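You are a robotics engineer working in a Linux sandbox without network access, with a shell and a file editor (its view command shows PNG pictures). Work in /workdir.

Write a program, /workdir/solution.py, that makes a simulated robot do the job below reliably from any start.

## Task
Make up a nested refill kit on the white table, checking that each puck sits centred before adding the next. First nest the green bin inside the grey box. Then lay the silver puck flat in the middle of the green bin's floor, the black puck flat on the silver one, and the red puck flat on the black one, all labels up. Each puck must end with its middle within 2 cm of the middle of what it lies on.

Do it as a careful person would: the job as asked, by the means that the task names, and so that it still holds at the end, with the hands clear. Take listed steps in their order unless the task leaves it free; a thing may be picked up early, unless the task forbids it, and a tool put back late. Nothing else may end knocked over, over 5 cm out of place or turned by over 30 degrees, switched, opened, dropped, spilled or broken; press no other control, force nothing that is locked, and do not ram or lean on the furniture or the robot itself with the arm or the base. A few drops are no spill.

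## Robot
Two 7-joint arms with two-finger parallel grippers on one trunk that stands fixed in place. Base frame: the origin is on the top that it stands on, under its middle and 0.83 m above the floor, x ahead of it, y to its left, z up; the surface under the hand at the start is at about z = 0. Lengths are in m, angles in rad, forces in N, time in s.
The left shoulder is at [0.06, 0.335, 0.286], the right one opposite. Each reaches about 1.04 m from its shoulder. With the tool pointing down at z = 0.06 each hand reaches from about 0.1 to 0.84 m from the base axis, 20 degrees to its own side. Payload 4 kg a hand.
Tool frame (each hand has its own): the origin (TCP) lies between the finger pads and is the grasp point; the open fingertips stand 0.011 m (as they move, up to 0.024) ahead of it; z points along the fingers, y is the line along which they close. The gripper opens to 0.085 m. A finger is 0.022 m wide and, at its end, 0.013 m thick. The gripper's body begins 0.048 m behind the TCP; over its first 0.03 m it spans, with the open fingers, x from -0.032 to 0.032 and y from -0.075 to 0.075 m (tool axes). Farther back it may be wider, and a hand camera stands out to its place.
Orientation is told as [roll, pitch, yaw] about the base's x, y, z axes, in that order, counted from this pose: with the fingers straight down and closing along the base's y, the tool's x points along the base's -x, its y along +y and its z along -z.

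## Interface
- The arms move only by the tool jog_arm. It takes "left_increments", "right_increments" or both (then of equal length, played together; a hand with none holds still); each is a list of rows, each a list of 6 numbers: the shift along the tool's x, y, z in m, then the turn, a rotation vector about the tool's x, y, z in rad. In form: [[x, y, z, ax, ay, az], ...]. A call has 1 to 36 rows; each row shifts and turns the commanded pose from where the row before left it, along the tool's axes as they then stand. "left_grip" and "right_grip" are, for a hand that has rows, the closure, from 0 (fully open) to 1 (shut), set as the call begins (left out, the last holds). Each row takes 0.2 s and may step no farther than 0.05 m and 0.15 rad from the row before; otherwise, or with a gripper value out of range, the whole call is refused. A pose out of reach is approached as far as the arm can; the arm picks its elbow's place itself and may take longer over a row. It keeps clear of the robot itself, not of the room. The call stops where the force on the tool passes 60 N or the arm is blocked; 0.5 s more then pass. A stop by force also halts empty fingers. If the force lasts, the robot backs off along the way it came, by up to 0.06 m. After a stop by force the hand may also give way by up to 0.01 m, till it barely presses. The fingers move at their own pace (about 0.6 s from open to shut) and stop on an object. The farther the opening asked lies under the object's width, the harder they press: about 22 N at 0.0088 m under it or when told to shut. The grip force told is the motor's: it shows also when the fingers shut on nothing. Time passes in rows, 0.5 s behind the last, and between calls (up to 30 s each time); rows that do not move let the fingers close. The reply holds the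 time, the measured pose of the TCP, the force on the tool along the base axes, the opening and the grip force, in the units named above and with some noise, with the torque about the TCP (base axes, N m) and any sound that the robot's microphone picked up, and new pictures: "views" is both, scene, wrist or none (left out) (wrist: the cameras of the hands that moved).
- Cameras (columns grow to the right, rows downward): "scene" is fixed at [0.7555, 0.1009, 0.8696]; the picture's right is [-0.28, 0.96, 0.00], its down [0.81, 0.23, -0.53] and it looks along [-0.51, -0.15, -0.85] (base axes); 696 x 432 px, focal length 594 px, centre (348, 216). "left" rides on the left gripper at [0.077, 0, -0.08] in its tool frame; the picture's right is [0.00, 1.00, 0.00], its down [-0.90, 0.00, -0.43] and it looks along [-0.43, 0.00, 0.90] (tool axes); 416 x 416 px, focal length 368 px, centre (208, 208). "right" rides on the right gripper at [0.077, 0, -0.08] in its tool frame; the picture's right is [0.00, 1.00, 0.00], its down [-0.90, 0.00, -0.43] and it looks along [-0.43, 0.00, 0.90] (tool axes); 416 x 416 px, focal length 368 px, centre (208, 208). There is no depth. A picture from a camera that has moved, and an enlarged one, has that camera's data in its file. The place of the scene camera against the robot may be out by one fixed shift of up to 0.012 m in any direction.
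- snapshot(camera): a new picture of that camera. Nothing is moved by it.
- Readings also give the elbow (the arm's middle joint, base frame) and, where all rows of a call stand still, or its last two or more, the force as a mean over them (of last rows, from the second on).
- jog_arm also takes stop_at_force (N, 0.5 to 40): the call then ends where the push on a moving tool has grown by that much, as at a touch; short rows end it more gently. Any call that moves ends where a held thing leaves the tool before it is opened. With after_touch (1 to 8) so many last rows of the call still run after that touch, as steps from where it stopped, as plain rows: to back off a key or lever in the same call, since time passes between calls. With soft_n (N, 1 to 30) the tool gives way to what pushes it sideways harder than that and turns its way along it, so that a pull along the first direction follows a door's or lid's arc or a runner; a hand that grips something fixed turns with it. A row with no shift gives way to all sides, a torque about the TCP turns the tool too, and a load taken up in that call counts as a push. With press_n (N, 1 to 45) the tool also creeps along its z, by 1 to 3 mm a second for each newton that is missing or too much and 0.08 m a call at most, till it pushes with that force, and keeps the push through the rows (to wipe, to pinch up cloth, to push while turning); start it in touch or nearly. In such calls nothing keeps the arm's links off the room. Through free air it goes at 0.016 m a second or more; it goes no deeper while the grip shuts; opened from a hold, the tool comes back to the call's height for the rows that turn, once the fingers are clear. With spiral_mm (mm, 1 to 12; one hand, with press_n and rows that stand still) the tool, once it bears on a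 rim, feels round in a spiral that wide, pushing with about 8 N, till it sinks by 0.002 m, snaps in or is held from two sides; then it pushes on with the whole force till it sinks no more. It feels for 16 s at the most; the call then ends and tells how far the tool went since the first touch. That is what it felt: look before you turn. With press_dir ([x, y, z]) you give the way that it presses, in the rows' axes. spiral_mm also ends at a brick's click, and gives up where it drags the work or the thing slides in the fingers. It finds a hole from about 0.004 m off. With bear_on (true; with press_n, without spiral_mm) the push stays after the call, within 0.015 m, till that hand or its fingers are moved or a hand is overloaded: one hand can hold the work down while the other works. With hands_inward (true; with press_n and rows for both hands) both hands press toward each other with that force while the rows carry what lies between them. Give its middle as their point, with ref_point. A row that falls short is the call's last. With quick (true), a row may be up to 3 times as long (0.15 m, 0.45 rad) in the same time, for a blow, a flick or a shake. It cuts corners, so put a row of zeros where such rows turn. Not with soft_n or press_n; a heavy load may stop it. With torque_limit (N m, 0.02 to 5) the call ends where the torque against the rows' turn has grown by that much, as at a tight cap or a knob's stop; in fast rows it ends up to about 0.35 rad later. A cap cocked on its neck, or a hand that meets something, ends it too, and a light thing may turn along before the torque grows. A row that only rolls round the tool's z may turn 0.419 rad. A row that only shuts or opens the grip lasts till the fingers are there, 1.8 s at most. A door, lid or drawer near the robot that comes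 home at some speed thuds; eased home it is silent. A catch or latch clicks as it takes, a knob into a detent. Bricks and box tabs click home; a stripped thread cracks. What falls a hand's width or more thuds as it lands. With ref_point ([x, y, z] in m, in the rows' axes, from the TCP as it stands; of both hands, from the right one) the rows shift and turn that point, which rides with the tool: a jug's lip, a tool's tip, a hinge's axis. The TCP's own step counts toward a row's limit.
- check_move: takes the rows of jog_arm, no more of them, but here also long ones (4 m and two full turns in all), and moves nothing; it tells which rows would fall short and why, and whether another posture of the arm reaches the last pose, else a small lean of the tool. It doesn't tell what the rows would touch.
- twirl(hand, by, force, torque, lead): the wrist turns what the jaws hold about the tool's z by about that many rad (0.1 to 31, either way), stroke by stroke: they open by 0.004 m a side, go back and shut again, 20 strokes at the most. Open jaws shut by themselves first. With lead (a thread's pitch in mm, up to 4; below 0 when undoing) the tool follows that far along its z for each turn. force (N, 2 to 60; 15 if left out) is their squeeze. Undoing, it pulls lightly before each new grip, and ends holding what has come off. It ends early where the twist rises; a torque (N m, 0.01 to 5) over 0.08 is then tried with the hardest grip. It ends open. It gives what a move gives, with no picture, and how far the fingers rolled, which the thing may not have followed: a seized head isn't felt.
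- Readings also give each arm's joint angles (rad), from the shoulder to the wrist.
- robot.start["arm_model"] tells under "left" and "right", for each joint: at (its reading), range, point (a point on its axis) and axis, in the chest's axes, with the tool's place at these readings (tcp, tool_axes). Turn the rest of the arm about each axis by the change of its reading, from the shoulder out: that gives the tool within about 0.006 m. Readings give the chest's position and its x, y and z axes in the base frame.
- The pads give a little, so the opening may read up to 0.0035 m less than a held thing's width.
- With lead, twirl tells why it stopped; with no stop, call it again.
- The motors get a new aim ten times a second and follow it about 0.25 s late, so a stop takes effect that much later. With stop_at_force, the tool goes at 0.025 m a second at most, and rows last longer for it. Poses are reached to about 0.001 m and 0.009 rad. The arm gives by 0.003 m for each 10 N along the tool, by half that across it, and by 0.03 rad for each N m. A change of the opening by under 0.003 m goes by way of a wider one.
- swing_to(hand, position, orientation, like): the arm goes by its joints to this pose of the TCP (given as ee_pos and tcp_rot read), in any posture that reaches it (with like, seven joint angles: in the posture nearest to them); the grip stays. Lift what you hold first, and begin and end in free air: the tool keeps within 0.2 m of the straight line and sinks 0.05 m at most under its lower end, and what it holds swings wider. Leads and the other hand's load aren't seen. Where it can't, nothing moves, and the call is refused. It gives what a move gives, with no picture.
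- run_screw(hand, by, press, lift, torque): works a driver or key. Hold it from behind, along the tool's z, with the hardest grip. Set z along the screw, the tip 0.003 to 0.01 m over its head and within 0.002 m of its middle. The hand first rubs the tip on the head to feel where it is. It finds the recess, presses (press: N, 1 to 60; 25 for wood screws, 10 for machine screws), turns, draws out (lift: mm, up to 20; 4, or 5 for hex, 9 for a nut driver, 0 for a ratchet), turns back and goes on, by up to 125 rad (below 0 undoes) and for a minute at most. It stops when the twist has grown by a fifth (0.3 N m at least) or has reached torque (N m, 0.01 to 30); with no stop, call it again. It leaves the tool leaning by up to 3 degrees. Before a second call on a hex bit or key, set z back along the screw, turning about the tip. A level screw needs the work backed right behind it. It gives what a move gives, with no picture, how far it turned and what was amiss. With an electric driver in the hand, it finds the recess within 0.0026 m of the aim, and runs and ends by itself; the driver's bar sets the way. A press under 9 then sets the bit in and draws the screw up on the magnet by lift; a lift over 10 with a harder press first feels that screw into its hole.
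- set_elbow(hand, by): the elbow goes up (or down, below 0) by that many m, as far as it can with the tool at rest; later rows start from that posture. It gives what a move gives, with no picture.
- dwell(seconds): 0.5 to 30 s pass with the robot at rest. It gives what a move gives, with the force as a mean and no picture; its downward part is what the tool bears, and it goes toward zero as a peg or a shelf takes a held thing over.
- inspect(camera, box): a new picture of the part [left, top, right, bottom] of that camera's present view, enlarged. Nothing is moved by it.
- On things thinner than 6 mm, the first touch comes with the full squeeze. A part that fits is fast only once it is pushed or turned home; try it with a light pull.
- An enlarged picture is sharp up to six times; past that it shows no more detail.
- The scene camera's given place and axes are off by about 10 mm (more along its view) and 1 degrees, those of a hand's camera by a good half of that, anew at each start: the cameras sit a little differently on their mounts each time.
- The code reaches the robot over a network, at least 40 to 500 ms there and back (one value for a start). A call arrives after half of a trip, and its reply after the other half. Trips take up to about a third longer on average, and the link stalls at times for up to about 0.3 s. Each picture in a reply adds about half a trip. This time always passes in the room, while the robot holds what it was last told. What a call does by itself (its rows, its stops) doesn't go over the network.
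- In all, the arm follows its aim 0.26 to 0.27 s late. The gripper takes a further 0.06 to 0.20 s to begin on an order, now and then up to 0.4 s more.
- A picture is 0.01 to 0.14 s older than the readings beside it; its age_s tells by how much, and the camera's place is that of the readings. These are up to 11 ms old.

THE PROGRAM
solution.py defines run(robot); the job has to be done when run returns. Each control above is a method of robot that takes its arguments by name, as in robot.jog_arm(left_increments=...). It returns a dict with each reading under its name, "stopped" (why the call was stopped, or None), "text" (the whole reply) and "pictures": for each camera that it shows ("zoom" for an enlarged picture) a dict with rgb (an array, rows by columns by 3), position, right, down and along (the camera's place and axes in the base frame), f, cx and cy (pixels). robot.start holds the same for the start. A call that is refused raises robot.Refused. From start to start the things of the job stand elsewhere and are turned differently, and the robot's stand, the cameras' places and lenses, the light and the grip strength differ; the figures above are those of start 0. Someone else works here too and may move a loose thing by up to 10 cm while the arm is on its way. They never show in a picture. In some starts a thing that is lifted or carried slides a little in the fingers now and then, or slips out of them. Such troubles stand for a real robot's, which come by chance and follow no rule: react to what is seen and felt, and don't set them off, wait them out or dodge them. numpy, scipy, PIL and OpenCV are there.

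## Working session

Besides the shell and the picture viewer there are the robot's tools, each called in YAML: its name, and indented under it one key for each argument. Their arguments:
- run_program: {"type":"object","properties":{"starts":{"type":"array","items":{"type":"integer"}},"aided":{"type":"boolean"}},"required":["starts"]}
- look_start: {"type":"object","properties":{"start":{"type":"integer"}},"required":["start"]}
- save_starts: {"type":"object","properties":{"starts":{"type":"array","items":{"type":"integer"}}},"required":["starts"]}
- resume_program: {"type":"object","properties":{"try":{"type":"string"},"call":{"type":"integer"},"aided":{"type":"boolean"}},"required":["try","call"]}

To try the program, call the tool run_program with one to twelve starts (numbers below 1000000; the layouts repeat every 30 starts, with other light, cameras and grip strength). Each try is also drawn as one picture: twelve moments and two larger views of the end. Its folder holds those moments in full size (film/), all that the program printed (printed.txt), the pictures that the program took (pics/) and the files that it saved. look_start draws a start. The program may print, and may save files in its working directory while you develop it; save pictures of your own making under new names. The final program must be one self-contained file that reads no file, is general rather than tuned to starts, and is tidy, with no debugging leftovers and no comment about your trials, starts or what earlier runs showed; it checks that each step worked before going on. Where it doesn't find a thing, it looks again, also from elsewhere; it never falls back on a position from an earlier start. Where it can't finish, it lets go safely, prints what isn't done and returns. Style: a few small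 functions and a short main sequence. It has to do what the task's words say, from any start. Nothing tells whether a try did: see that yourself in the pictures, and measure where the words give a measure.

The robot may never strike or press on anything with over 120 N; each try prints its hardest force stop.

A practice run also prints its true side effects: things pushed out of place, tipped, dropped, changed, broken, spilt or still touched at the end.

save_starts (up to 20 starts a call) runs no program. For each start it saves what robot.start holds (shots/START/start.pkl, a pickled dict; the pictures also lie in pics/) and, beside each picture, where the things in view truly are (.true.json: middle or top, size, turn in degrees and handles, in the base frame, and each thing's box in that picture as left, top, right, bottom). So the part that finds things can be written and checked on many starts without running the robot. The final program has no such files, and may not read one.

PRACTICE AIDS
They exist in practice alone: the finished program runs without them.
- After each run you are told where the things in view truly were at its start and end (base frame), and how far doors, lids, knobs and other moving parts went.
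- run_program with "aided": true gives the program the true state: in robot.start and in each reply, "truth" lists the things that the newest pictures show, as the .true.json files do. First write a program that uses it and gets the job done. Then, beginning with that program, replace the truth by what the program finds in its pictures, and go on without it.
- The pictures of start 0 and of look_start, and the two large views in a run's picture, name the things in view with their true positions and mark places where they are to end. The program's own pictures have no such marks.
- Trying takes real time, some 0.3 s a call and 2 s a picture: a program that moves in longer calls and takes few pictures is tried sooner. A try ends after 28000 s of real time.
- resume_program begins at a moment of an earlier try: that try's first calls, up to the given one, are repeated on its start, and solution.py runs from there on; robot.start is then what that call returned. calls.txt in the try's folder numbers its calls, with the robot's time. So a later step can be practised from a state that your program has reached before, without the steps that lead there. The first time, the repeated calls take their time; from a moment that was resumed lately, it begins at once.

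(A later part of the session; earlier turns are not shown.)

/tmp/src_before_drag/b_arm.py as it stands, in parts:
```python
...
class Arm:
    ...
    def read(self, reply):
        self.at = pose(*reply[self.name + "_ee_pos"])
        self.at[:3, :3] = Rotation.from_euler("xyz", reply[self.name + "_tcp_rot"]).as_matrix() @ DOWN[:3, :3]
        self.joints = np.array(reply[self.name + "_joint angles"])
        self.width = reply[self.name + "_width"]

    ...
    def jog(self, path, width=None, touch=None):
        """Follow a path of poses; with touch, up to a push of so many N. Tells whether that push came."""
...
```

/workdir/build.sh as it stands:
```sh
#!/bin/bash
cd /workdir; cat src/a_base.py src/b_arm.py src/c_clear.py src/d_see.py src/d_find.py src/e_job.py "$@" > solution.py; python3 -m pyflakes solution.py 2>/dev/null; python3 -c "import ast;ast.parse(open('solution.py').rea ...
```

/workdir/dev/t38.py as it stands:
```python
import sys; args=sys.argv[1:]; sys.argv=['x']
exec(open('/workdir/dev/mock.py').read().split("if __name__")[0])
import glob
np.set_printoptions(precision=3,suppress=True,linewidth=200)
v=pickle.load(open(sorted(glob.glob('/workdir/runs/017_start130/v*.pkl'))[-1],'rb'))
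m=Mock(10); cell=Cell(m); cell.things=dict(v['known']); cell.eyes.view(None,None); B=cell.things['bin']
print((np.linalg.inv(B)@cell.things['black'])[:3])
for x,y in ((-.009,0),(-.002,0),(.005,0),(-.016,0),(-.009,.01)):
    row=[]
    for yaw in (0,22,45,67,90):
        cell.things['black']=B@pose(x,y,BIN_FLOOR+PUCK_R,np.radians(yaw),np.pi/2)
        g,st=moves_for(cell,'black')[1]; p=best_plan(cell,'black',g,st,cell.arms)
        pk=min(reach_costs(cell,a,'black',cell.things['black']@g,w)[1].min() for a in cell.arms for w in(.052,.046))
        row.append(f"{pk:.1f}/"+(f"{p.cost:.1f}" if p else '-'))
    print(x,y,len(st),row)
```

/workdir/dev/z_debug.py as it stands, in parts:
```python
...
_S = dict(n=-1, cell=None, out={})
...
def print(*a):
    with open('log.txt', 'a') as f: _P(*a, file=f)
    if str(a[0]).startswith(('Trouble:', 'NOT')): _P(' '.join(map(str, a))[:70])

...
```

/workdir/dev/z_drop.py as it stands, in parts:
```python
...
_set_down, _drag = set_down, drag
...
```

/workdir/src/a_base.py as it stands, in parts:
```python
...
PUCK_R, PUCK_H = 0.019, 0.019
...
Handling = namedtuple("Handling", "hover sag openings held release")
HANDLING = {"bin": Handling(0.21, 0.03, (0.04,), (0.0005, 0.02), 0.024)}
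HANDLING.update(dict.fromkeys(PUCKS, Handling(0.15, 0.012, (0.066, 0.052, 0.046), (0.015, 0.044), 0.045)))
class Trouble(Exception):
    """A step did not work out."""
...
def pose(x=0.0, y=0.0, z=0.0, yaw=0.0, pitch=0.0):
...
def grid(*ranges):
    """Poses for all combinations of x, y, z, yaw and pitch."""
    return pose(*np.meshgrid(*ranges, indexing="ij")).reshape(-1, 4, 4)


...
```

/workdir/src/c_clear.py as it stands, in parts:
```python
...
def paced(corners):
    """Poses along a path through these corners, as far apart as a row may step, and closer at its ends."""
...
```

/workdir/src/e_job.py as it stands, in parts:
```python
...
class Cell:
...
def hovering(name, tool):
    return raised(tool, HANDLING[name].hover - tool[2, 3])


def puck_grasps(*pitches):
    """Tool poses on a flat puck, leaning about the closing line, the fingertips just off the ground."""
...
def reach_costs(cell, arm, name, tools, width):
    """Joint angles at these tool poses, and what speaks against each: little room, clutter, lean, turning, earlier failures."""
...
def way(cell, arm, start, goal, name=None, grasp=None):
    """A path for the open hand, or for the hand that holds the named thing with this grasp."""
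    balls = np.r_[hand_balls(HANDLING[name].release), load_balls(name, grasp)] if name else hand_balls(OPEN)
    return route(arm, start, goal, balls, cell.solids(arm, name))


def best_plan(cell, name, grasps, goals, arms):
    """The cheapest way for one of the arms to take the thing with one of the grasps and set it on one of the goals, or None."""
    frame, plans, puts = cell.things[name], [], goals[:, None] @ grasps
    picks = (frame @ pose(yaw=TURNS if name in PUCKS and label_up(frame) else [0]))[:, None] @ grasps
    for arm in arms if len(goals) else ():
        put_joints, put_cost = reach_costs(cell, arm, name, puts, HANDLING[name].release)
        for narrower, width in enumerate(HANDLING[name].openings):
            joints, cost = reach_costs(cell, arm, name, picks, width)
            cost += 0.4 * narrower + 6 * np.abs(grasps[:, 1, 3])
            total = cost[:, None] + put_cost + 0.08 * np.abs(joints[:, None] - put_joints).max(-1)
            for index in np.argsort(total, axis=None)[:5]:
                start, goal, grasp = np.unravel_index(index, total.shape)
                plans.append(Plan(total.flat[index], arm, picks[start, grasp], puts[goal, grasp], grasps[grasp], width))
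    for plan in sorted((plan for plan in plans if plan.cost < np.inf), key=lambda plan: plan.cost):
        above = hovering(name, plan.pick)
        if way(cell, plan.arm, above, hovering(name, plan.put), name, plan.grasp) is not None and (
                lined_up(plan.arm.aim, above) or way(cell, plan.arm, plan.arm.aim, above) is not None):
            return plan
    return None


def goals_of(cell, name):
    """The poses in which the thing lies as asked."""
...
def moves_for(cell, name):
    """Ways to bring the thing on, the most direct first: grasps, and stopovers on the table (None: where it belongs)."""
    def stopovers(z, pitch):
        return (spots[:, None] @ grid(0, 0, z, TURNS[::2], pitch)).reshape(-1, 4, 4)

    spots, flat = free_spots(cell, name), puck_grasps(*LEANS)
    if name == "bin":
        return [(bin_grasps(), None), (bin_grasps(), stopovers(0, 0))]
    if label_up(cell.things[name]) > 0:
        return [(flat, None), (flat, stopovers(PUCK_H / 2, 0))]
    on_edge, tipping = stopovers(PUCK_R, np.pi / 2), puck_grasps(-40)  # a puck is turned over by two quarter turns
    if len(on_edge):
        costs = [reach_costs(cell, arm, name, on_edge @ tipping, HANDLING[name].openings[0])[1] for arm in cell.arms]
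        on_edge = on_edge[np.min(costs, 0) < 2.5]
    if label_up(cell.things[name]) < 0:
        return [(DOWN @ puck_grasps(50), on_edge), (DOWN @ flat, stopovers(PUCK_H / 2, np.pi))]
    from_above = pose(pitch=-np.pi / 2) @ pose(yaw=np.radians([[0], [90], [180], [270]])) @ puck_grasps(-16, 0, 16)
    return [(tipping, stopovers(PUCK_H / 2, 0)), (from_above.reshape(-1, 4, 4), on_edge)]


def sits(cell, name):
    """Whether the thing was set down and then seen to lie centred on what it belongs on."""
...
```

```bash
cd /workdir && python3 - <<'E'
def rep(a,b):
    global s
    assert s.count(a)==1,(a,s.count(a)); s=s.replace(a,b)
p='src/e_job.py'; s=open(p).read()
rep('''    from_above = pose(pitch=-np.pi / 2) @ pose(yaw=np.radians([[0], [90], [180], [270]])) @ puck_grasps(-16, 0, 16)
    return [(tipping, stopovers(PUCK_H / 2, 0)), (from_above.reshape(-1, 4, 4), on_edge)]''',
'''    by_faces, by_rim = (pose(pitch=-np.pi / 2) @ grid(0, 0, z, (yaw, yaw + np.pi), 0)[:, None] @ flat
                        for z, yaw in ((0.006, np.pi / 2), (0, 0)))
    return [(tipping, stopovers(PUCK_H / 2, 0)), (np.concatenate(by_faces), on_edge), (np.concatenate(by_rim), on_edge)]''')
rep('''        for narrower, width in enumerate(HANDLING[name].openings):
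''','''        for narrower, width in enumerate(HANDLING[name].openings - thinner):
''')
rep('''    for arm in arms if len(goals) else ():
''','''    thinner = (2 * PUCK_R - PUCK_H) * np.abs(grasps[0, 2, 1])  # where the fingers close on a puck's faces
    for arm in arms if len(goals) else ():
''')
open(p,'w').write(s)
p='dev/t38.py'; s=open(p).read()
i=s.index("        g,st=moves_for"); j=s.index("    print(x,y")
s=s[:i]+'''        M=moves_for(cell,'black'); st=M[1][1]
        row.append('/'.join("%.1f"%min(reach_costs(cell,a,'black',cell.things['black']@g,w-d)[1].min() for a in cell.arms for w in(.052,.046)) for (g,_),d in zip(M[1:],(.019,0))))
'''+s[j:]
open(p,'w').write(s)
E
export OMP_NUM_THREADS=1 OPENBLAS_NUM_THREADS=1; time python3 dev/t38.py
cat > dev/z_bindrop.py <<'E'


# harness: let the bin slide out on the way
_rng = np.random.default_rng(); _set_down = set_down
def set_down(cell, stopovers):
    arm, name, grasp, _ = cell.load
    if name == 'bin' and not _S.get('dropped'):
        _S['dropped'] = True
        tools = goals_of(cell, name) @ grasp; tool = hovering(name, tools[reach_costs(cell, arm, name, tools, 0.024)[1].argmin()])
        path = paced(way(cell, arm, arm.aim, tool, name, grasp)); k = int(_rng.uniform(0.0, 0.7) * len(path))
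        if k: arm.jog(path[:k])
        try: arm.jog(path[k:k + 6], arm.width + 0.0035)
        except Trouble as e: print('  slid', str(e)[:60])
        raise Trouble(f"dropped {name} {k}/{len(path)} grasp {np.round(grasp[:2, 3], 2)}")
    _set_down(cell, stopovers)
_next_step = next_step
def next_step(cell):
    if sits(cell, 'bin'): raise Trouble('bin done')
    _next_step(cell)
PATIENCE = 2
E
./build.sh dev/z_debug.py dev/z_bindrop.py
```

```text
[[ 0.     0.677  0.736 -0.008]
 [-0.     0.736 -0.677  0.001]
 [-1.     0.     0.     0.022]]
-0.009 0 9 ['0.7/inf', '0.9/inf', '1.4/inf', 'inf/2.1', 'inf/2.0']
-0.002 0 11 ['1.2/inf', '1.2/inf', '1.6/inf', 'inf/2.9', 'inf/inf']
0.005 0 9 ['inf/inf', '2.1/inf', '2.0/inf', 'inf/inf', 'inf/inf']
-0.016 0 9 ['0.7/inf', '0.9/inf', '1.5/inf', 'inf/inf', 'inf/inf']
-0.009 0.01 11 ['0.7/inf', '1.1/inf', '1.9/inf', 'inf/2.0', 'inf/2.0']
 1400  8474 68655 solution.py
real	0m35.473s
user	0m34.900s
sys	0m0.125s
```

run_program:
  starts: [120,121,122,123,124,127,131,134,137,140,144,148]
  aided: true

```text
start 120: the program ran to its end; ended at 188 s after 59 calls; force stops 0; side effects: none; picture: runs/018_start120/film.png
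truly, at the start (base frame, m): parts bin middle [0.309, 0.269, 0.036], turned -94.0 degrees; spare box top [0.211, 0.036, 0.004], turned -111.0 degrees; puck middle [0.543, -0.114, 0.01], turned 23.0 degrees; puck middle [0.131, -0.155, 0.01], turned -118.0 degrees; puck middle [0.307, -0.393, 0.01], turned 77.0 degrees; clipboard middle [0.56, 0.183, 0.009], turned 0.0 degrees; cross screwdriver middle [0.46, -0.167, 0.015], turned -84.0 degrees; ring binder middle [0.5, 0.45, 0.159], turned -90.0 degrees; parts box middle [0.211, 0.036, 0.03], turned -111.0 degrees; hex key set middle [0.5, -0.45, 0.014], turned -100.0 degrees
truly, at the end (base frame, m): parts bin middle [0.214, 0.036, 0.04], turned -24.0 degrees; puck middle [0.543, -0.114, 0.01], turned 23.0 degrees; puck middle [0.131, -0.155, 0.01], turned -118.0 degrees; puck middle [0.307, -0.393, 0.01], turned 77.0 degrees; ring binder middle [0.5, 0.45, 0.159], turned -90.0 degrees
truly, parts that move: spray bottle trigger turns from 0 (shut) to 20 (open) degrees: -0 at the start, -0 to -0 on the way, -0 at the end
Trouble: dropped bin 1/17 grasp [0.06 0.  ]
Trouble: bin done
Trouble: bin done
NOT DONE: the silver does not sit on the bin.
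NOT DONE: the black does not sit on the silver.
NOT DONE: the red does not sit on the black.

start 121: the program ran to its end; ended at 175 s after 54 calls; force stops 0; side effects: none; picture: runs/018_start121/film.png
truly, at the start (base frame, m): parts bin middle [0.286, 0.316, 0.036], turned 31.0 degrees; spare box top [0.213, -0.001, 0.004], turned 163.0 degrees; puck middle [0.375, -0.238, 0.01], turned -23.0 degrees; puck middle [-0.001, -0.11, 0.01], turned 177.0 degrees; puck middle [0.308, -0.264, 0.01], turned 179.0 degrees; ring binder middle [0.55, 0.4, 0.159], turned -90.0 degrees; cross screwdriver middle [0.445, -0.25, 0.015], turned -84.0 degrees; clipboard middle [0.545, 0.1, 0.009], turned 0.0 degrees; parts box middle [0.213, -0.001, 0.03], turned 163.0 degrees
truly, at the end (base frame, m): parts bin middle [0.213, -0.003, 0.04], turned 73.0 degrees; puck middle [0.375, -0.238, 0.01], turned -23.0 degrees; puck middle [-0.001, -0.11, 0.01], turned 177.0 degrees; puck middle [0.308, -0.264, 0.01], turned 179.0 degrees
Trouble: dropped bin 9/21 grasp [ 0.   -0.05]
Trouble: bin done
Trouble: bin done
NOT DONE: the silver does not sit on the bin.
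NOT DONE: the black does not sit on the silver.
NOT DONE: the red does not sit on the black.

start 122: the program ran to its end; ended at 326 s after 99 calls; force stops 0; side effects: green bin was dropped, not set down; picture: runs/018_start122/film.png
truly, at the start (base frame, m): parts bin middle [0.302, 0.422, 0.036], turned -178.0 degrees; spare box top [0.224, -0.111, 0.004], turned 80.0 degrees; puck middle [0.443, -0.068, 0.01], turned -18.0 degrees; first green parts bin top [0.303, 0.422, 0.003], turned -178.0 degrees; puck middle [0.153, 0.016, 0.01], turned 72.0 degrees; puck middle [0.302, -0.266, 0.01], turned 125.0 degrees; ring binder middle [0.55, 0.5, 0.159], turned -90.0 degrees; clipboard middle [0.61, 0.149, 0.009], turned 0.0 degrees; parts box middle [0.224, -0.111, 0.03], turned 80.0 degrees; cross screwdriver middle [0.51, -0.201, 0.015], turned -84.0 degrees
truly, at the end (base frame, m): parts bin middle [0.279, 0.568, 0.052], turned 135.0 degrees; spare box top [0.224, -0.111, 0.004], turned 80.0 degrees; puck middle [0.443, -0.068, 0.01], turned -18.0 degrees; puck middle [0.153, 0.016, 0.01], turned 72.0 degrees; puck middle [0.302, -0.266, 0.01], turned 125.0 degrees
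truly, parts that move: spray bottle trigger turns from 0 (shut) to 20 (open) degrees: -0 at the start, -0 to -0 on the way, -0 at the end
Trouble: the bin is not in the fingers
Trouble: dropped bin 18/36 grasp [0.   0.05]
Trouble: the bin is not where it was
Trouble: the bin cannot be found
Trouble: the bin is not where it was
NOT DONE: the bin does not sit on the box.
NOT DONE: the silver does not sit on the bin.
NOT DONE: the black does not sit on the silver.
NOT DONE: the red does not sit on the black.

start 123: the program ran to its end; ended at 208 s after 71 calls; force stops 0; side effects: none; picture: runs/018_start123/film.png
truly, at the start (base frame, m): parts bin middle [0.38, 0.382, 0.036], turned -6.0 degrees; spare box top [0.268, 0.126, 0.004], turned -72.0 degrees; puck middle [0.261, -0.024, 0.01], turned 15.0 degrees; puck middle [0.119, -0.042, 0.01], turned 127.0 degrees; puck middle [0.147, -0.205, 0.01], turned 165.0 degrees; parts box middle [0.268, 0.126, 0.03], turned -72.0 degrees; cross screwdriver middle [0.51, -0.076, 0.015], turned -84.0 degrees; ring binder middle [0.55, 0.5, 0.159], turned -90.0 degrees
truly, at the end (base frame, m): parts bin middle [0.266, 0.126, 0.04], turned 17.0 degrees; spare box top [0.268, 0.126, 0.004], turned -72.0 degrees; puck middle [0.261, -0.024, 0.01], turned 15.0 degrees; first green parts bin top [0.265, 0.126, 0.007], turned 17.0 degrees; puck middle [0.119, -0.042, 0.01], turned 127.0 degrees; puck middle [0.147, -0.205, 0.01], turned 165.0 degrees; spray bottle trigger middle [0.47, -0.583, 0.225], turned to -0.0 degrees (shut 0.0, open 20.0)
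truly, parts that move: spray bottle trigger turns from 0 (shut) to 20 (open) degrees: -0 at the start, -0 to -0 on the way, -0 at the end
Trouble: the bin is not in the fingers
Trouble: dropped bin 1/7 grasp [0.06 0.  ]
Trouble: bin done
Trouble: bin done
NOT DONE: the silver does not sit on the bin.
NOT DONE: the black does not sit on the silver.
NOT DONE: the red does not sit on the black.

start 124: the program ran to its end; ended at 188 s after 56 calls; force stops 0; side effects: green bin was dropped, not set down; picture: runs/018_start124/film.png
truly, at the start (base frame, m): parts bin middle [0.307, 0.276, 0.036], turned 59.0 degrees; spare box top [0.182, 0.089, 0.004], turned -99.0 degrees; puck middle [0.341, -0.134, 0.01], turned -4.0 degrees; first green parts bin top [0.306, 0.276, 0.003], turned 59.0 degrees; puck middle [0.119, -0.055, 0.01], turned 139.0 degrees; puck middle [0.289, -0.303, 0.01], turned 63.0 degrees; cross screwdriver middle [0.46, -0.135, 0.015], turned -84.0 degrees; parts box middle [0.182, 0.089, 0.03], turned -99.0 degrees; ring binder middle [0.5, 0.45, 0.159], turned -90.0 degrees; clipboard middle [0.56, 0.215, 0.009], turned 0.0 degrees
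truly, at the end (base frame, m): parts bin middle [0.196, 0.101, 0.04], turned -12.0 degrees; spare box top [0.187, 0.092, 0.004], turned -102.0 degrees; puck middle [0.341, -0.134, 0.01], turned -4.0 degrees; first green parts bin top [0.195, 0.101, 0.007], turned -12.0 degrees; puck middle [0.119, -0.055, 0.01], turned 139.0 degrees; puck middle [0.289, -0.303, 0.01], turned 63.0 degrees; spray bottle trigger middle [0.42, -0.633, 0.225], turned to -0.0 degrees (shut 0.0, open 20.0); ring binder middle [0.5, 0.45, 0.159], turned -90.0 degrees
truly, parts that move: spray bottle trigger turns from 0 (shut) to 20 (open) degrees: -0 at the start, -0 to -0 on the way, -0 at the end
Trouble: dropped bin 14/23 grasp [ 0.06 -0.  ]
Trouble: bin done
Trouble: bin done
NOT DONE: the silver does not sit on the bin.
NOT DONE: the black does not sit on the silver.
NOT DONE: the red does not sit on the black.

start 127: the program ran to its end; ended at 215 s after 66 calls; force stops 0; side effects: green bin was dropped, not set down; picture: runs/018_start127/film.png
truly, at the start (base frame, m): parts bin middle [0.248, 0.129, 0.036], turned 114.0 degrees; spare box top [0.332, -0.074, 0.004], turned -92.0 degrees; puck middle [0.331, -0.267, 0.01], turned 18.0 degrees; first green parts bin top [0.248, 0.128, 0.003], turned 114.0 degrees; puck middle [0.105, -0.044, 0.01], turned -34.0 degrees; puck middle [0.271, -0.292, 0.01], turned -98.0 degrees; spray bottle trigger middle [0.42, -0.633, 0.225], turned to -0.0 degrees (shut 0.0, open 20.0); hex key set middle [0.5, -0.45, 0.014], turned -100.0 degrees; spray bottle middle [0.42, -0.67, 0.135], turned -90.0 degrees; cross screwdriver middle [0.46, -0.273, 0.015], turned -84.0 degrees; parts box middle [0.332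, -0.074, 0.03], turned -92.0 degrees; clipboard middle [0.56, 0.077, 0.009], turned 0.0 degrees; ring binder middle [0.5, 0.45, 0.159], turned -90.0 degrees
truly, at the end (base frame, m): parts bin middle [0.286, 0.045, 0.062], turned -1.0 degrees; spare box top [0.332, -0.075, 0.004], turned -91.0 degrees; puck middle [0.331, -0.267, 0.01], turned 18.0 degrees; puck middle [0.105, -0.044, 0.01], turned -34.0 degrees; puck middle [0.271, -0.292, 0.01], turned -98.0 degrees; spray bottle trigger middle [0.42, -0.633, 0.225], turned to -0.0 degrees (shut 0.0, open 20.0); ring binder middle [0.5, 0.45, 0.159], turned -90.0 degrees
truly, parts that move: spray bottle trigger turns from 0 (shut) to 20 (open) degrees: -0 at the start, -0 to -0 on the way, -0 at the end
Trouble: dropped bin 11/18 grasp [0.06 0.  ]
Trouble: the left hand could not line up
Trouble: the left hand could not line up
NOT DONE: the bin does not sit on the box.
NOT DONE: the silver does not sit on the bin.
NOT DONE: the black does not sit on the silver.
NOT DONE: the red does not sit on the black.

start 131: the program ran to its end; ended at 202 s after 58 calls; force stops 0; side effects: green bin was dropped, not set down; picture: runs/018_start131/film.png
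truly, at the start (base frame, m): parts bin middle [0.282, 0.713, 0.036], turned 3.0 degrees; spare box top [0.229, 0.521, 0.004], turned -72.0 degrees; puck middle [0.49, 0.319, 0.01], turned 70.0 degrees; first green parts bin top [0.281, 0.713, 0.003], turned 3.0 degrees; puck middle [0.027, 0.445, 0.01], turned -125.0 degrees; puck middle [0.043, 0.224, 0.01], turned 153.0 degrees; hex key set middle [0.55, 0.0, 0.014], turned -100.0 degrees; spray bottle middle [0.47, -0.22, 0.135], turned -90.0 degrees; cross screwdriver middle [0.412, 0.25, 0.015], turned -84.0 degrees; sponge middle [0.28, -0.23, 0.016]; parts box middle [0.229, 0.521, 0.03], turned -72.0 degrees
truly, at the end (base frame, m): parts bin middle [0.262, 0.693, 0.052], turned 39.0 degrees; spare box top [0.228, 0.521, 0.004], turned -72.0 degrees; puck middle [0.49, 0.319, 0.01], turned 70.0 degrees; first green parts bin top [0.282, 0.667, 0.052], turned 39.0 degrees; puck middle [0.027, 0.445, 0.01], turned -125.0 degrees; puck middle [0.043, 0.224, 0.01], turned 153.0 degrees; parts box middle [0.228, 0.521, 0.03], turned -72.0 degrees; spray bottle middle [0.47, -0.22, 0.135], turned -90.0 degrees; sponge middle [0.28, -0.23, 0.016]
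truly, parts that move: spray bottle trigger turns from 0 (shut) to 20 (open) degrees: -0 at the start, -0 to -0 on the way, -0 at the end
Trouble: dropped bin 3/7 grasp [0.06 0.  ]
Trouble: the left hand could not line up
Trouble: the left hand could not line up
NOT DONE: the bin does not sit on the box.
NOT DONE: the silver does not sit on the bin.
NOT DONE: the black does not sit on the silver.
NOT DONE: the red does not sit on the black.

start 134: the program ran to its end; ended at 216 s after 55 calls; force stops 0; side effects: green bin was dropped, not set down; picture: runs/018_start134/film.png
truly, at the start (base frame, m): parts bin middle [0.244, 0.406, 0.036], turned -164.0 degrees; spare box top [0.376, 0.19, 0.004], turned 50.0 degrees; puck middle [0.421, 0.01, 0.01], turned -58.0 degrees; first green parts bin top [0.245, 0.406, 0.003], turned -164.0 degrees; puck middle [0.088, 0.074, 0.01], turned 54.0 degrees; puck middle [0.301, -0.121, 0.01], turned 11.0 degrees; ring binder middle [0.55, 0.5, 0.159], turned -90.0 degrees; parts box middle [0.376, 0.19, 0.03], turned 50.0 degrees; cross screwdriver middle [0.51, -0.098, 0.015], turned -84.0 degrees
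truly, at the end (base frame, m): parts bin middle [0.377, 0.192, 0.04], turned -38.0 degrees; spare box top [0.376, 0.19, 0.004], turned 50.0 degrees; puck middle [0.421, 0.01, 0.01], turned -58.0 degrees; first green parts bin top [0.376, 0.192, 0.007], turned -38.0 degrees; puck middle [0.088, 0.074, 0.01], turned 54.0 degrees; puck middle [0.301, -0.121, 0.01], turned 11.0 degrees; spray bottle trigger middle [0.47, -0.583, 0.225], turned to -0.0 degrees (shut 0.0, open 20.0)
truly, parts that move: spray bottle trigger turns from 0 (shut) to 20 (open) degrees: -0 at the start, -0 to -0 on the way, -0 at the end
Trouble: dropped bin 15/22 grasp [ 0.   -0.05]
Trouble: bin done
Trouble: bin done
NOT DONE: the silver does not sit on the bin.
NOT DONE: the black does not sit on the silver.
NOT DONE: the red does not sit on the black.

start 137: the program ran to its end; ended at 212 s after 71 calls; force stops 0; side effects: none; picture: runs/018_start137/film.png
truly, at the start (base frame, m): parts bin middle [0.249, 0.352, 0.036], turned -76.0 degrees; spare box top [0.249, -0.103, 0.004], turned 166.0 degrees; puck middle [0.382, -0.011, 0.01], turned -16.0 degrees; first green parts bin top [0.249, 0.352, 0.003], turned -76.0 degrees; puck middle [0.109, -0.038, 0.01], turned 179.0 degrees; puck middle [0.246, -0.367, 0.01], turned 118.0 degrees; cross screwdriver middle [0.46, -0.084, 0.015], turned -84.0 degrees; parts box middle [0.249, -0.103, 0.03], turned 166.0 degrees; hex key set middle [0.5, -0.4, 0.014], turned -100.0 degrees; ring binder middle [0.5, 0.5, 0.159], turned -90.0 degrees; clipboard middle [0.56, 0.266, 0.009], turned 0.0 degrees; spray bottle trigger middle [0.42, -0.583, 0.225], turned to -0.0 degrees (shut 0.0, open 20.0)
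truly, at the end (base frame, m): parts bin middle [0.245, -0.107, 0.04], turned -104.0 degrees; spare box top [0.249, -0.104, 0.004], turned 166.0 degrees; puck middle [0.382, -0.014, 0.01], turned -15.0 degrees; first green parts bin top [0.245, -0.106, 0.007], turned -104.0 degrees; puck middle [0.109, -0.038, 0.01], turned 179.0 degrees; puck middle [0.246, -0.367, 0.01], turned 118.0 degrees; spray bottle trigger middle [0.42, -0.583, 0.225], turned to -0.0 degrees (shut 0.0, open 20.0); ring binder middle [0.5, 0.5, 0.159], turned -90.0 degrees
truly, parts that move: spray bottle trigger turns from 0 (shut) to 20 (open) degrees: -0 at the start, -0 to -0 on the way, -0 at the end
Trouble: stopped in row 7 (right hand): the held thing left the tool; 
Trouble: dropped bin 7/14 grasp [0.06 0.  ]
Trouble: bin done
Trouble: bin done
NOT DONE: the silver does not sit on the bin.
NOT DONE: the black does not sit on the silver.
NOT DONE: the red does not sit on the black.

start 140: the program ran to its end; ended at 179 s after 53 calls; force stops 0; side effects: none; picture: runs/018_start140/film.png
truly, at the start (base frame, m): parts bin middle [0.193, 0.276, 0.036], turned 75.0 degrees; spare box top [0.382, 0.07, 0.004], turned -93.0 degrees; puck middle [0.351, -0.126, 0.01], turned 112.0 degrees; first green parts bin top [0.192, 0.275, 0.003], turned 75.0 degrees; puck middle [0.182, -0.164, 0.01], turned -86.0 degrees; puck middle [0.289, -0.474, 0.01], turned -146.0 degrees; cross screwdriver middle [0.51, -0.205, 0.015], turned -84.0 degrees; ring binder middle [0.55, 0.4, 0.159], turned -90.0 degrees; parts box middle [0.382, 0.07, 0.03], turned -93.0 degrees; clipboard middle [0.61, 0.145, 0.009], turned 0.0 degrees; hex key set middle [0.55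, -0.5, 0.014], turned -100.0 degrees
truly, at the end (base frame, m): parts bin middle [0.383, 0.061, 0.04], turned -3.0 degrees; spare box top [0.382, 0.068, 0.004], turned -93.0 degrees; puck middle [0.351, -0.126, 0.01], turned 112.0 degrees; first green parts bin top [0.382, 0.061, 0.007], turned -3.0 degrees; puck middle [0.182, -0.164, 0.01], turned -86.0 degrees; puck middle [0.289, -0.474, 0.01], turned -146.0 degrees
Trouble: dropped bin 0/13 grasp [ 0.06 -0.  ]
Trouble: bin done
Trouble: bin done
NOT DONE: the silver does not sit on the bin.
NOT DONE: the black does not sit on the silver.
NOT DONE: the red does not sit on the black.

start 144: the program ran to its end; ended at 177 s after 54 calls; force stops 0; side effects: none; picture: runs/018_start144/film.png
truly, at the start (base frame, m): parts bin middle [0.185, 0.724, 0.036], turned -29.0 degrees; spare box top [0.2, 0.479, 0.004], turned -88.0 degrees; puck middle [0.43, 0.467, 0.01], turned -97.0 degrees; first green parts bin top [0.184, 0.724, 0.003], turned -29.0 degrees; puck middle [0.182, 0.28, 0.01], turned 74.0 degrees; puck middle [0.279, 0.168, 0.01], turned -52.0 degrees; hex key set middle [0.55, 0.0, 0.014], turned -100.0 degrees; spray bottle middle [0.47, -0.22, 0.135], turned -90.0 degrees; parts box middle [0.2, 0.479, 0.03], turned -88.0 degrees; cross screwdriver middle [0.472, 0.25, 0.015], turned -84.0 degrees; sponge middle [0.28, -0.23, 0.016]
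truly, at the end (base frame, m): parts bin middle [0.2, 0.484, 0.04], turned 0.0 degrees; spare box top [0.201, 0.475, 0.004], turned -90.0 degrees; puck middle [0.43, 0.467, 0.01], turned -97.0 degrees; first green parts bin top [0.199, 0.484, 0.007], turned 0.0 degrees; puck middle [0.182, 0.28, 0.01], turned 74.0 degrees; puck middle [0.279, 0.168, 0.01], turned -52.0 degrees; parts box middle [0.201, 0.475, 0.03], turned -90.0 degrees; sponge middle [0.28, -0.23, 0.016]; spray bottle middle [0.47, -0.22, 0.135], turned -90.0 degrees
truly, parts that move: spray bottle trigger turns from 0 (shut) to 20 (open) degrees: -0 at the start, -0 to -0 on the way, -0 at the end
Trouble: dropped bin 2/7 grasp [0.06 0.  ]
Trouble: bin done
Trouble: bin done
NOT DONE: the silver does not sit on the bin.
NOT DONE: the black does not sit on the silver.
NOT DONE: the red does not sit on the black.

start 148: the program ran to its end; ended at 211 s after 59 calls; force stops 0; side effects: green bin was dropped, not set down; picture: runs/018_start148/film.png
truly, at the start (base frame, m): parts bin middle [0.168, 0.569, 0.036], turned 72.0 degrees; spare box top [0.226, 0.313, 0.004], turned 169.0 degrees; puck middle [0.394, 0.002, 0.01], turned -121.0 degrees; first green parts bin top [0.167, 0.569, 0.003], turned 72.0 degrees; puck middle [0.257, 0.142, 0.01], turned 146.0 degrees; puck middle [0.315, -0.238, 0.01], turned -47.0 degrees; cross screwdriver middle [0.51, 0.033, 0.015], turned -84.0 degrees; parts box middle [0.226, 0.313, 0.03], turned 169.0 degrees
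truly, at the end (base frame, m): parts bin middle [0.302, 0.54, 0.036], turned -137.0 degrees; spare box top [0.224, 0.308, 0.004], turned 170.0 degrees; puck middle [0.394, 0.002, 0.01], turned -121.0 degrees; first green parts bin top [0.302, 0.54, 0.069], turned -137.0 degrees; puck middle [0.257, 0.142, 0.01], turned 146.0 degrees; puck middle [0.315, -0.238, 0.01], turned -47.0 degrees; spray bottle trigger middle [0.47, -0.483, 0.225], turned to -0.0 degrees (shut 0.0, open 20.0); spray bottle middle [0.47, -0.52, 0.135], turned -90.0 degrees; sponge middle [0.28, -0.53, 0.016]
truly, parts that move: spray bottle trigger turns from 0 (shut) to 20 (open) degrees: -0 at the start, -0 to -0 on the way, -0 at the end
Trouble: dropped bin 7/13 grasp [ 0.06 -0.  ]
Trouble: the bin is not clear for the fingers
Trouble: the bin is not clear for the fingers
NOT DONE: the bin does not sit on the box.
NOT DONE: the silver does not sit on the bin.
NOT DONE: the black does not sit on the silver.
NOT DONE: the red does not sit on the black.
```

```bash
cd /workdir && sed -i 's/Handling(0.21, 0.03/Handling(0.18, 0.03/' src/a_base.py && export OMP_NUM_THREADS=1 OPENBLAS_NUM_THREADS=1 && (time python3 dev/mock.py "range(30)" "[None]") 2>&1 | cut -c1-150; ./build.sh dev/z_debug.py
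```

```text
 0 None  ok T=180 cpu=19 (0.036, 'binder left jog t=103') bin:r/0.7/p0 silver:r/2.5/p0 black:l/3.2/p8 red:r/1.8/p8 
 1 None  ok T=176 cpu=18 (0.018, 'cross screwdriver right jog t=74') bin:r/1.6/p0 silver:r/2.5/p0 black:l/3.5/p-8 red:l/1.5/p8 
 2 None  ok T=162 cpu=17 (0.017, 'cross screwdriver left jog t=81') bin:l/1.6/p16 silver:l/2.4/p0 black:l/3.5/p8 red:l/1.5/p16 
 3 None  ok T=168 cpu=17 (0.012, 'binder left jog t=2') bin:l/0.7/p-8 silver:l/2.5/p0 black:l/3.1/p-16 red:l/1.6/p-8 
 4 None  ok T=205 cpu=21 (0.01, 'binder left jog t=34') bin:l/1.0/p-8 silver:r/2.6/p0 black:l/3.6/p-16 red:r/1.9/p-16 
 5 None  ok T=171 cpu=15 (0.021, 'mast left jog t=114') bin:r/1.4/p0 silver:r/2.5/p0 black:l/3.2/p-8 red:l/1.5/p8 
 6 None  ok T=148 cpu=25 (0.02, 'mast right jog t=92') bin:r/1.4/p0 silver:r/2.3/p0 black:r/3.1/p8 red:r/1.3/p8 
 7 None  ok T=168 cpu=24 (0.009, 'mast left jog t=112') bin:r/0.6/p0 silver:r/2.8/p-8 black:l/4.2/p16 red:l/1.7/p16 
 8 None  ok T=176 cpu=25 (0.047, 'binder left jog t=79') bin:r/1.0/p-8 silver:l/3.3/p8 black:l/3.1/p-8 red:l/2.3/p-24 
 9 None  ok T=167 cpu=31 (0.014, 'cross screwdriver right jog t=81') bin:r/0.8/p8 silver:r/2.4/p0 black:r/3.2/p-16 red:r/2.5/p-24 
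10 None  ok T=157 cpu=26 (0.025, 'mast right jog t=101') bin:r/0.7/p0 silver:r/2.3/p0 black:r/2.9/p-8 red:r/1.3/p-8 
11 None  ok T=177 cpu=24 (0.016, 'cross screwdriver left jog t=74') bin:l/0.6/p0 silver:l/2.9/p8 black:l/4.7/p-32 red:l/3.5/p-32 
12 None  ok T=172 cpu=26 (0.008, 'binder left jog t=50') bin:l/2.4/p8 silver:l/2.5/p0 black:l/3.1/p8 red:r/2.5/p-24 
13 None  ok T=166 cpu=29 (0.023, 'mast left jog t=109') bin:r/1.0/p8 silver:l/2.6/p0 black:l/3.0/p8 red:l/1.3/p8 
14 None  ok T=189 cpu=29 (0.01, 'mast right jog t=118') bin:l/2.1/p-8 silver:l/2.4/p0 black:r/3.5/p8 red:l/1.5/p8 
15 None  ok T=178 cpu=31 (0.033, 'binder left jog t=2') bin:l/0.8/p0 silver:r/2.5/p0 black:r/3.0/p-8 red:r/1.7/p-16 
16 None  ok T=171 cpu=25 (0.007, 'mast right jog t=112') bin:r/1.0/p0 silver:r/2.3/p0 black:r/4.1/p-16 red:r/2.8/p-32 
17 None  ok T=175 cpu=26 (0.002, 'mast left jog t=109') bin:r/0.9/p0 silver:l/2.6/p0 black:l/3.9/p8 red:r/2.3/p-16 
18 None  ok T=177 cpu=30 (0.006, 'binder right jog t=44') bin:r/1.5/p24 silver:r/2.4/p0 black:r/4.3/p-24 red:r/1.4/p-8 
19 None  ok T=175 cpu=34 (0.042, 'binder left jog t=51') bin:l/1.1/p-16 silver:l/2.8/p8 black:l/3.0/p-8 red:r/1.9/p-16 
20 None  ok T=180 cpu=35 (0.039, 'binder right jog t=33') bin:r/1.2/p-8 silver:r/2.6/p0 black:l/3.3/p-8 red:r/1.7/p-8 
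21 None  ok T=165 cpu=40 (0.019, 'mast right jog t=90') bin:r/1.3/p0 silver:r/2.5/p0 black:r/3.2/p8 red:r/1.5/p8 
22 None  ok T=166 cpu=35 (0.032, 'binder right jog t=33') bin:r/0.8/p8 silver:r/2.4/p0 black:l/3.1/p-8 red:l/1.3/p8 
23 None  ok T=168 cpu=34 (0.019, 'binder right jog t=36') bin:r/1.7/p0 silver:r/2.4/p0 black:r/3.4/p-16 red:r/1.4/p-8 
24 None  ok T=172 cpu=30 (0.094, 'cross screwdriver left jog t=143') bin:l/1.1/p-8 silver:l/3.1/p-16 black:l/4.3/p-24 red:l/2.1/p-16 
25 None  ok T=153 cpu=38 (0.016, 'cross screwdriver right jog t=71') bin:r/0.7/p0 silver:r/2.3/p0 black:r/3.1/p-8 red:r/1.3/p-8 
26 None  ok T=186 cpu=33 (0.0, 'mast right jog t=126') bin:l/1.1/p-16 silver:r/2.8/p0 black:r/4.9/p-8 red:r/1.6/p-16 
27 None  ok T=166 cpu=33 (0.016, 'cross screwdriver right jog t=68') bin:r/0.6/p0 silver:r/2.4/p0 black:l/4.1/p-16 red:l/2.0/p-24 
28 None  ok T=183 cpu=37 (0.056, 'cross screwdriver right jog t=90') bin:l/1.3/p-16 silver:r/2.7/p8 black:r/3.1/p8 red:r/1.5/p-8 
29 None  ok T=204 cpu=39 (0.009, 'binder left jog t=56') bin:l/2.0/p-8 silver:r/2.5/p0 black:l/3.9/p-16 red:r/1.7/p8 

real	7m18.430s
user	13m44.902s
sys	0m7.867s
 1380  8369 67773 solution.py
```

```bash
cd /workdir && sed -n '140,260p;355,500p' src/e_job.py; awk 'length>120' src/[a-e]_*.py | wc -l
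```

```text
def moves_for(cell, name):
    """Ways to bring the thing on, the most direct first: grasps, and stopovers on the table (None: where it belongs)."""
    def stopovers(z, pitch):
        return (spots[:, None] @ grid(0, 0, z, TURNS[::2], pitch)).reshape(-1, 4, 4)

    spots, flat = free_spots(cell, name), puck_grasps(*LEANS)
    if name == "bin":
        return [(bin_grasps(), None), (bin_grasps(), stopovers(0, 0))]
    if label_up(cell.things[name]) > 0:
        return [(flat, None), (flat, stopovers(PUCK_H / 2, 0))]
    on_edge, tipping = stopovers(PUCK_R, np.pi / 2), puck_grasps(-40)  # a puck is turned over by two quarter turns
    if len(on_edge):
        costs = [reach_costs(cell, arm, name, on_edge @ tipping, HANDLING[name].openings[0])[1] for arm in cell.arms]
        on_edge = on_edge[np.min(costs, 0) < 2.5]
    if label_up(cell.things[name]) < 0:
        return [(DOWN @ puck_grasps(50), on_edge), (DOWN @ flat, stopovers(PUCK_H / 2, np.pi))]
    by_faces, by_rim = (pose(pitch=-np.pi / 2) @ grid(0, 0, z, (yaw, yaw + np.pi), 0)[:, None] @ flat
                        for z, yaw in ((0.006, np.pi / 2), (0, 0)))
    return [(tipping, stopovers(PUCK_H / 2, 0)), (np.concatenate(by_faces), on_edge), (np.concatenate(by_rim), on_edge)]


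def sits(cell, name):
    """Whether the thing was set down and then seen to lie centred on what it belongs on."""
    if name not in cell.laid or cell.unsure & {name, BASES[name]}:
        return False
    frame, under = cell.things[name], cell.things[BASES[name]]
    if name == "bin":
        return inside(frame, under, (-0.04, -0.055))
    goal = goals_of(cell, name)[0]
    return label_up(frame) > 0 and abs((frame - goal)[2, 3]) < 0.01 and gap(frame, goal) < 0.011 and gap(frame, under) < 0.016


def in_box(cell, names):
    """Those of the things that are in the box or were lost near it, the highest first."""
    box = cell.things["box"]
    names = [name for name in names if inside(cell.things[name], box, 0.1 * (name in cell.unsure))]
    return sorted(names, key=lambda name: -cell.things[name][2, 3])


def in_bin(cell, name):
    return name not in cell.unsure and gap(cell.things[name], cell.things["bin"]) < 0.055


def undone(cell):
    """The things from the first one on that does not sit."""
    return list(dropwhile(lambda name: sits(cell, name), BASES))


# ---------------------------------------------------------------- moving and searching

def lined_up(a, b):
    return gap(a, b) < 0.015 and np.abs(step(a, b)[3:]).max() < 0.25


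def travel(cell, arm, goal):
    if lined_up(arm.aim, goal):
        arm.move(goal)
        return
    path = way(cell, arm, arm.aim, goal, *(cell.load[1:3] if cell.load else ()))
    if path is None:
        raise Trouble(f"there is no clear way for the {arm.name} hand")
    arm.jog(paced(path))
    arm.lift_elbow()


def go_to_lookout(cell, arm, bearing=None):
    goal = lookout_pose(arm, arm.rest if bearing is None else bearing)
    if arm.aim[2, 3] < HIGH - 0.01:
        x, y = (arm.aim - arm.base)[:2, 3]
        travel(cell, arm, raised(lookout_pose(arm, np.clip(np.arctan2(y, x), *arm.bearings)), -0.02))
    if np.abs(step(arm.aim, goal)).max() > 0.01:
        arm.swing(goal)


def survey(cell):
    """Raise both hands, look over the whole table and keep the best sighting of each thing."""
    (left, right), merits = cell.arms, {}
    for arm in cell.arms:
        arm.jog(line(arm.aim, raised(arm.aim, HIGH + 0.01 - arm.aim[2, 3])), HANDLING["red"].openings[0])
    for arm, bearing in ((right, 0.7), (right, None), (left, -0.6), (left, 0.2), (left, None)):
        go_to_lookout(cell, arm, bearing)
        cell.look(arm, THINGS, merits=merits)


def cheapest(cell, tools, costs):
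    """The arm and the tool pose of the least of these costs; the other arm gets out of the way."""
    arm = cell.arms[np.min(costs, 1).argmin()]
    go_to_lookout(cell, cell.other(arm))
    return arm, tools[np.min(costs, 0).argmin()]


def look_closely(cell, frame, names, viewpoints):
    """Look for these things from one of these tool poses over this place."""
    tools = pose(*frame[:2, 3]) @ viewpoints
    costs = [reach_costs(cell, arm, "bin", tools, OPEN)[1] + gap(arm.aim, frame) for arm in cell.arms]
    if np.min(costs) < np.inf:
        arm, tool = cheapest(cell, tools, costs)
        travel(cell, arm, tool)
        cell.look(arm, names)


def search(cell, name):
    """Look where the thing was, into the bin, from the lookouts and by the scene camera. Tells whether it was found."""
    last, names = cell.things[name], [name] if name in PUCKS else ("box", "bin")
    look_closely(cell, last, names, ASLANT)
    if name in PUCKS and name in cell.unsure:
        look_closely(cell, cell.things["bin"], names, STEEP)
    views = [(arm, bearing) for arm in cell.arms for bearing in np.linspace(*arm.bearings, 6)]
    for arm, bearing in sorted(views, key=lambda view: gap(lookout_pose(*view) @ pose(-0.17), last)) + [(None, None)]:
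        if name not in cell.unsure:
            break
        for each in sorted(cell.arms, key=lambda each: each is arm):
            go_to_lookout(cell, each, bearing if each is arm else None)
        if cell.look(arm, [name]):
            cell.unsure.add(name)  # a sighting from afar has to hold from close by
            attempt(look_closely, cell, cell.things[name], names, ASLANT)
        if name in cell.unsure:
            cell.things[name] = last
    return name not in cell.unsure


def release(cell, tool):
    arm, name, grasp, _ = cell.load
    cell.things[name], cell.load = tool @ np.linalg.inv(grasp), None
    cell.laid.add(name)
    arm.grip(HANDLING[name].release)
    arm.move(hovering(name, arm.aim))
    cell.look(arm, [name])


def transfer(cell, name, aside=False):
    """Carry the thing to where it belongs, or else to a stopover on its way there. Tells whether a hand could."""
    def plan_for(arms):
        return best_plan(cell, name, grasps, goals_of(cell, name) if stopovers is None else stopovers, arms)

    for grasps, stopovers in moves_for(cell, name):
        plan = None if aside and stopovers is None else plan_for(cell.arms)
        if plan:
            go_to_lookout(cell, cell.other(plan.arm))
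            pick(cell, name, plan, plan_for)
            set_down(cell, stopovers)
            cell.tried.clear()
            cell.unsure |= {"box"} if name == "bin" else set()
            return True
    return False


def drag(cell, name, goals):
    """Press the shut fingertips on a puck and draw it toward the nearest goal. On its edge it rolls only a little way."""
    frame = cell.things[name]
    shift = (min(goals, key=lambda goal: gap(goal, frame), default=frame) - frame)[:2, 3]
    shift *= 0.06 / max(np.linalg.norm(shift), 0.06)
    touch, leans = (*np.clip(shift, -0.006, 0.006), PUCK_H / 2), LEANS
    if not label_up(frame):
        across, along = shift @ frame[:2, 1:3]
        shift = frame[:2, 1:3] @ (np.clip(2 * across, -0.022, 0.022), along)
        touch, leans = (*frame[:2, 2] * np.clip(along, -0.007, 0.007), PUCK_R), [0]
    tips = pose(pitch=np.radians(leans)) @ pose(-0.009 * np.sign(leans), 0, tip_reach(0)) @ DOWN
    tools = (grid(*frame[:3, 3] + touch, TURNS, 0)[:, None] @ tips).reshape(-1, 4, 4)
    costs = [reach_costs(cell, arm, name, np.array([tools, pose(*shift) @ tools]), 0)[1].sum(0) for arm in cell.arms]
    if np.min(costs) < np.inf and np.linalg.norm(shift) > 0.004:
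        arm, tool = cheapest(cell, tools, costs)
        travel(cell, arm, hovering(name, tool))
        arm.jog(line(arm.aim, raised(tool, LOW)), 0)
        cell.unsure |= {name, "bin"}
        if arm.move(raised(tool, -0.009), touch=TOUCH) and arm.at[2, 3] < tool[2, 3] + 0.008:
            arm.rub(shift, RUB)
            cell.things[name] = pose(*shift) @ frame
        arm.move(hovering(name, arm.aim))
        arm.grip(HANDLING[name].openings[0])


def unpack(cell, name):
    """Lay aside one of the things that are in the box with this puck, the bin last. Tells whether a hand could."""
    others = in_box(cell, set(PUCKS) - {name}) or ([] if in_bin(cell, name) else in_box(cell, ["bin"]))
    return any(transfer(cell, other, aside=True) for other in others)


def make_room(cell, name):
    """Drag a puck that no hand can take into the open. In the bin, one goes to the stack's place and the others to corners."""
    if not in_bin(cell, name):
        drag(cell, name, [cell.things["box"]] if in_box(cell, [name]) else free_spots(cell, name))
        return
    spot, corners = goals_of(cell, "silver")[0], cell.things["bin"] @ grid((-0.03, 0.032), (-0.027, 0.027), 0, 0, 0)
    first, *others = sorted(in_box(cell, PUCKS) or [name], key=lambda puck: max(gap(cell.things[puck], spot), 0.02))
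    for puck in others:
        if gap(cell.things[puck], cell.things[first]) > PUCK_R:
            drag(cell, puck, corners)
    drag(cell, first, [spot])


def free_hands(cell):
    """After trouble: put back what is still held, and raise the open hands."""
    cell.robot.dwell(seconds=1.0)
    if cell.load:
        arm, name, _, origin = cell.load
        arm.grip(0)
        if holding(cell):
            travel(cell, arm, hovering(name, origin))
            arm.move(raised(origin, -0.009), touch=TOUCH)
            release(cell, origin)
        else:
            cell.load = None
            cell.things[name] = pose(*(arm.at - origin)[:2, 3]) @ cell.things[name]  # it fell under the hand
            arm.grip(HANDLING[name].release)
    for arm in cell.arms:
        if arm.aim[2, 3] < HANDLING["bin"].hover:
            arm.move(hovering("bin", arm.aim))


# ---------------------------------------------------------------- the job

def next_step(cell):
    """Bring the first thing that does not sit one step on; a puck that lies in the box too early is laid aside."""
    name, strays = undone(cell)[0], in_box(cell, set(undone(cell)) - {"bin"})
    missing = [needed for needed in ("box", BASES[name], name, *strays) if needed in cell.unsure]
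    aside = bool(set(strays) - {name})
    name = missing[0] if missing else strays[0] if aside else name
    if search(cell, name) if missing else transfer(cell, name, aside):
        return
    if name in strays and unpack(cell, name):
        return
    if name in PUCKS and not missing:
        make_room(cell, name)
    raise cell.doubt(name, "cannot be found" if missing else "was out of the fingers' reach")


def attempt(action, cell, *arguments):
    """Run an action; tells whether it went without trouble."""
    try:
        action(cell, *arguments)
    except (Trouble, cell.robot.Refused) as trouble:
        print("Trouble:", trouble)
        cell.troubles[str(trouble)] += 1
        return False
    return True


def withdraw(cell):
    for arm in cell.arms:
        go_to_lookout(cell, arm)


def report(cell):
    for name, base in BASES.items():
        if name in undone(cell):
            print(f"NOT DONE: the {name} does not sit on the {base}.")
        else:
            print(f"The {name} sits on the {base}, {1000 * gap(cell.things[name], cell.things[base]):.0f} mm off its middle.")


def run(robot):
    cell = Cell(robot)
    fine = any(attempt(survey, cell) for _ in range(3))
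    cell.unsure = {name for name in BASES if cell.things[name] is NOWHERE} | {"box"}  # the box needs a close look
    for _ in range(MOST_STEPS):
        if undone(cell) and max(cell.troubles.values(), default=0) < PATIENCE:
            fine = attempt(next_step if fine else free_hands, cell)
    if not fine:
        attempt(free_hands, cell)
    attempt(withdraw, cell)
    report(cell)
40
```

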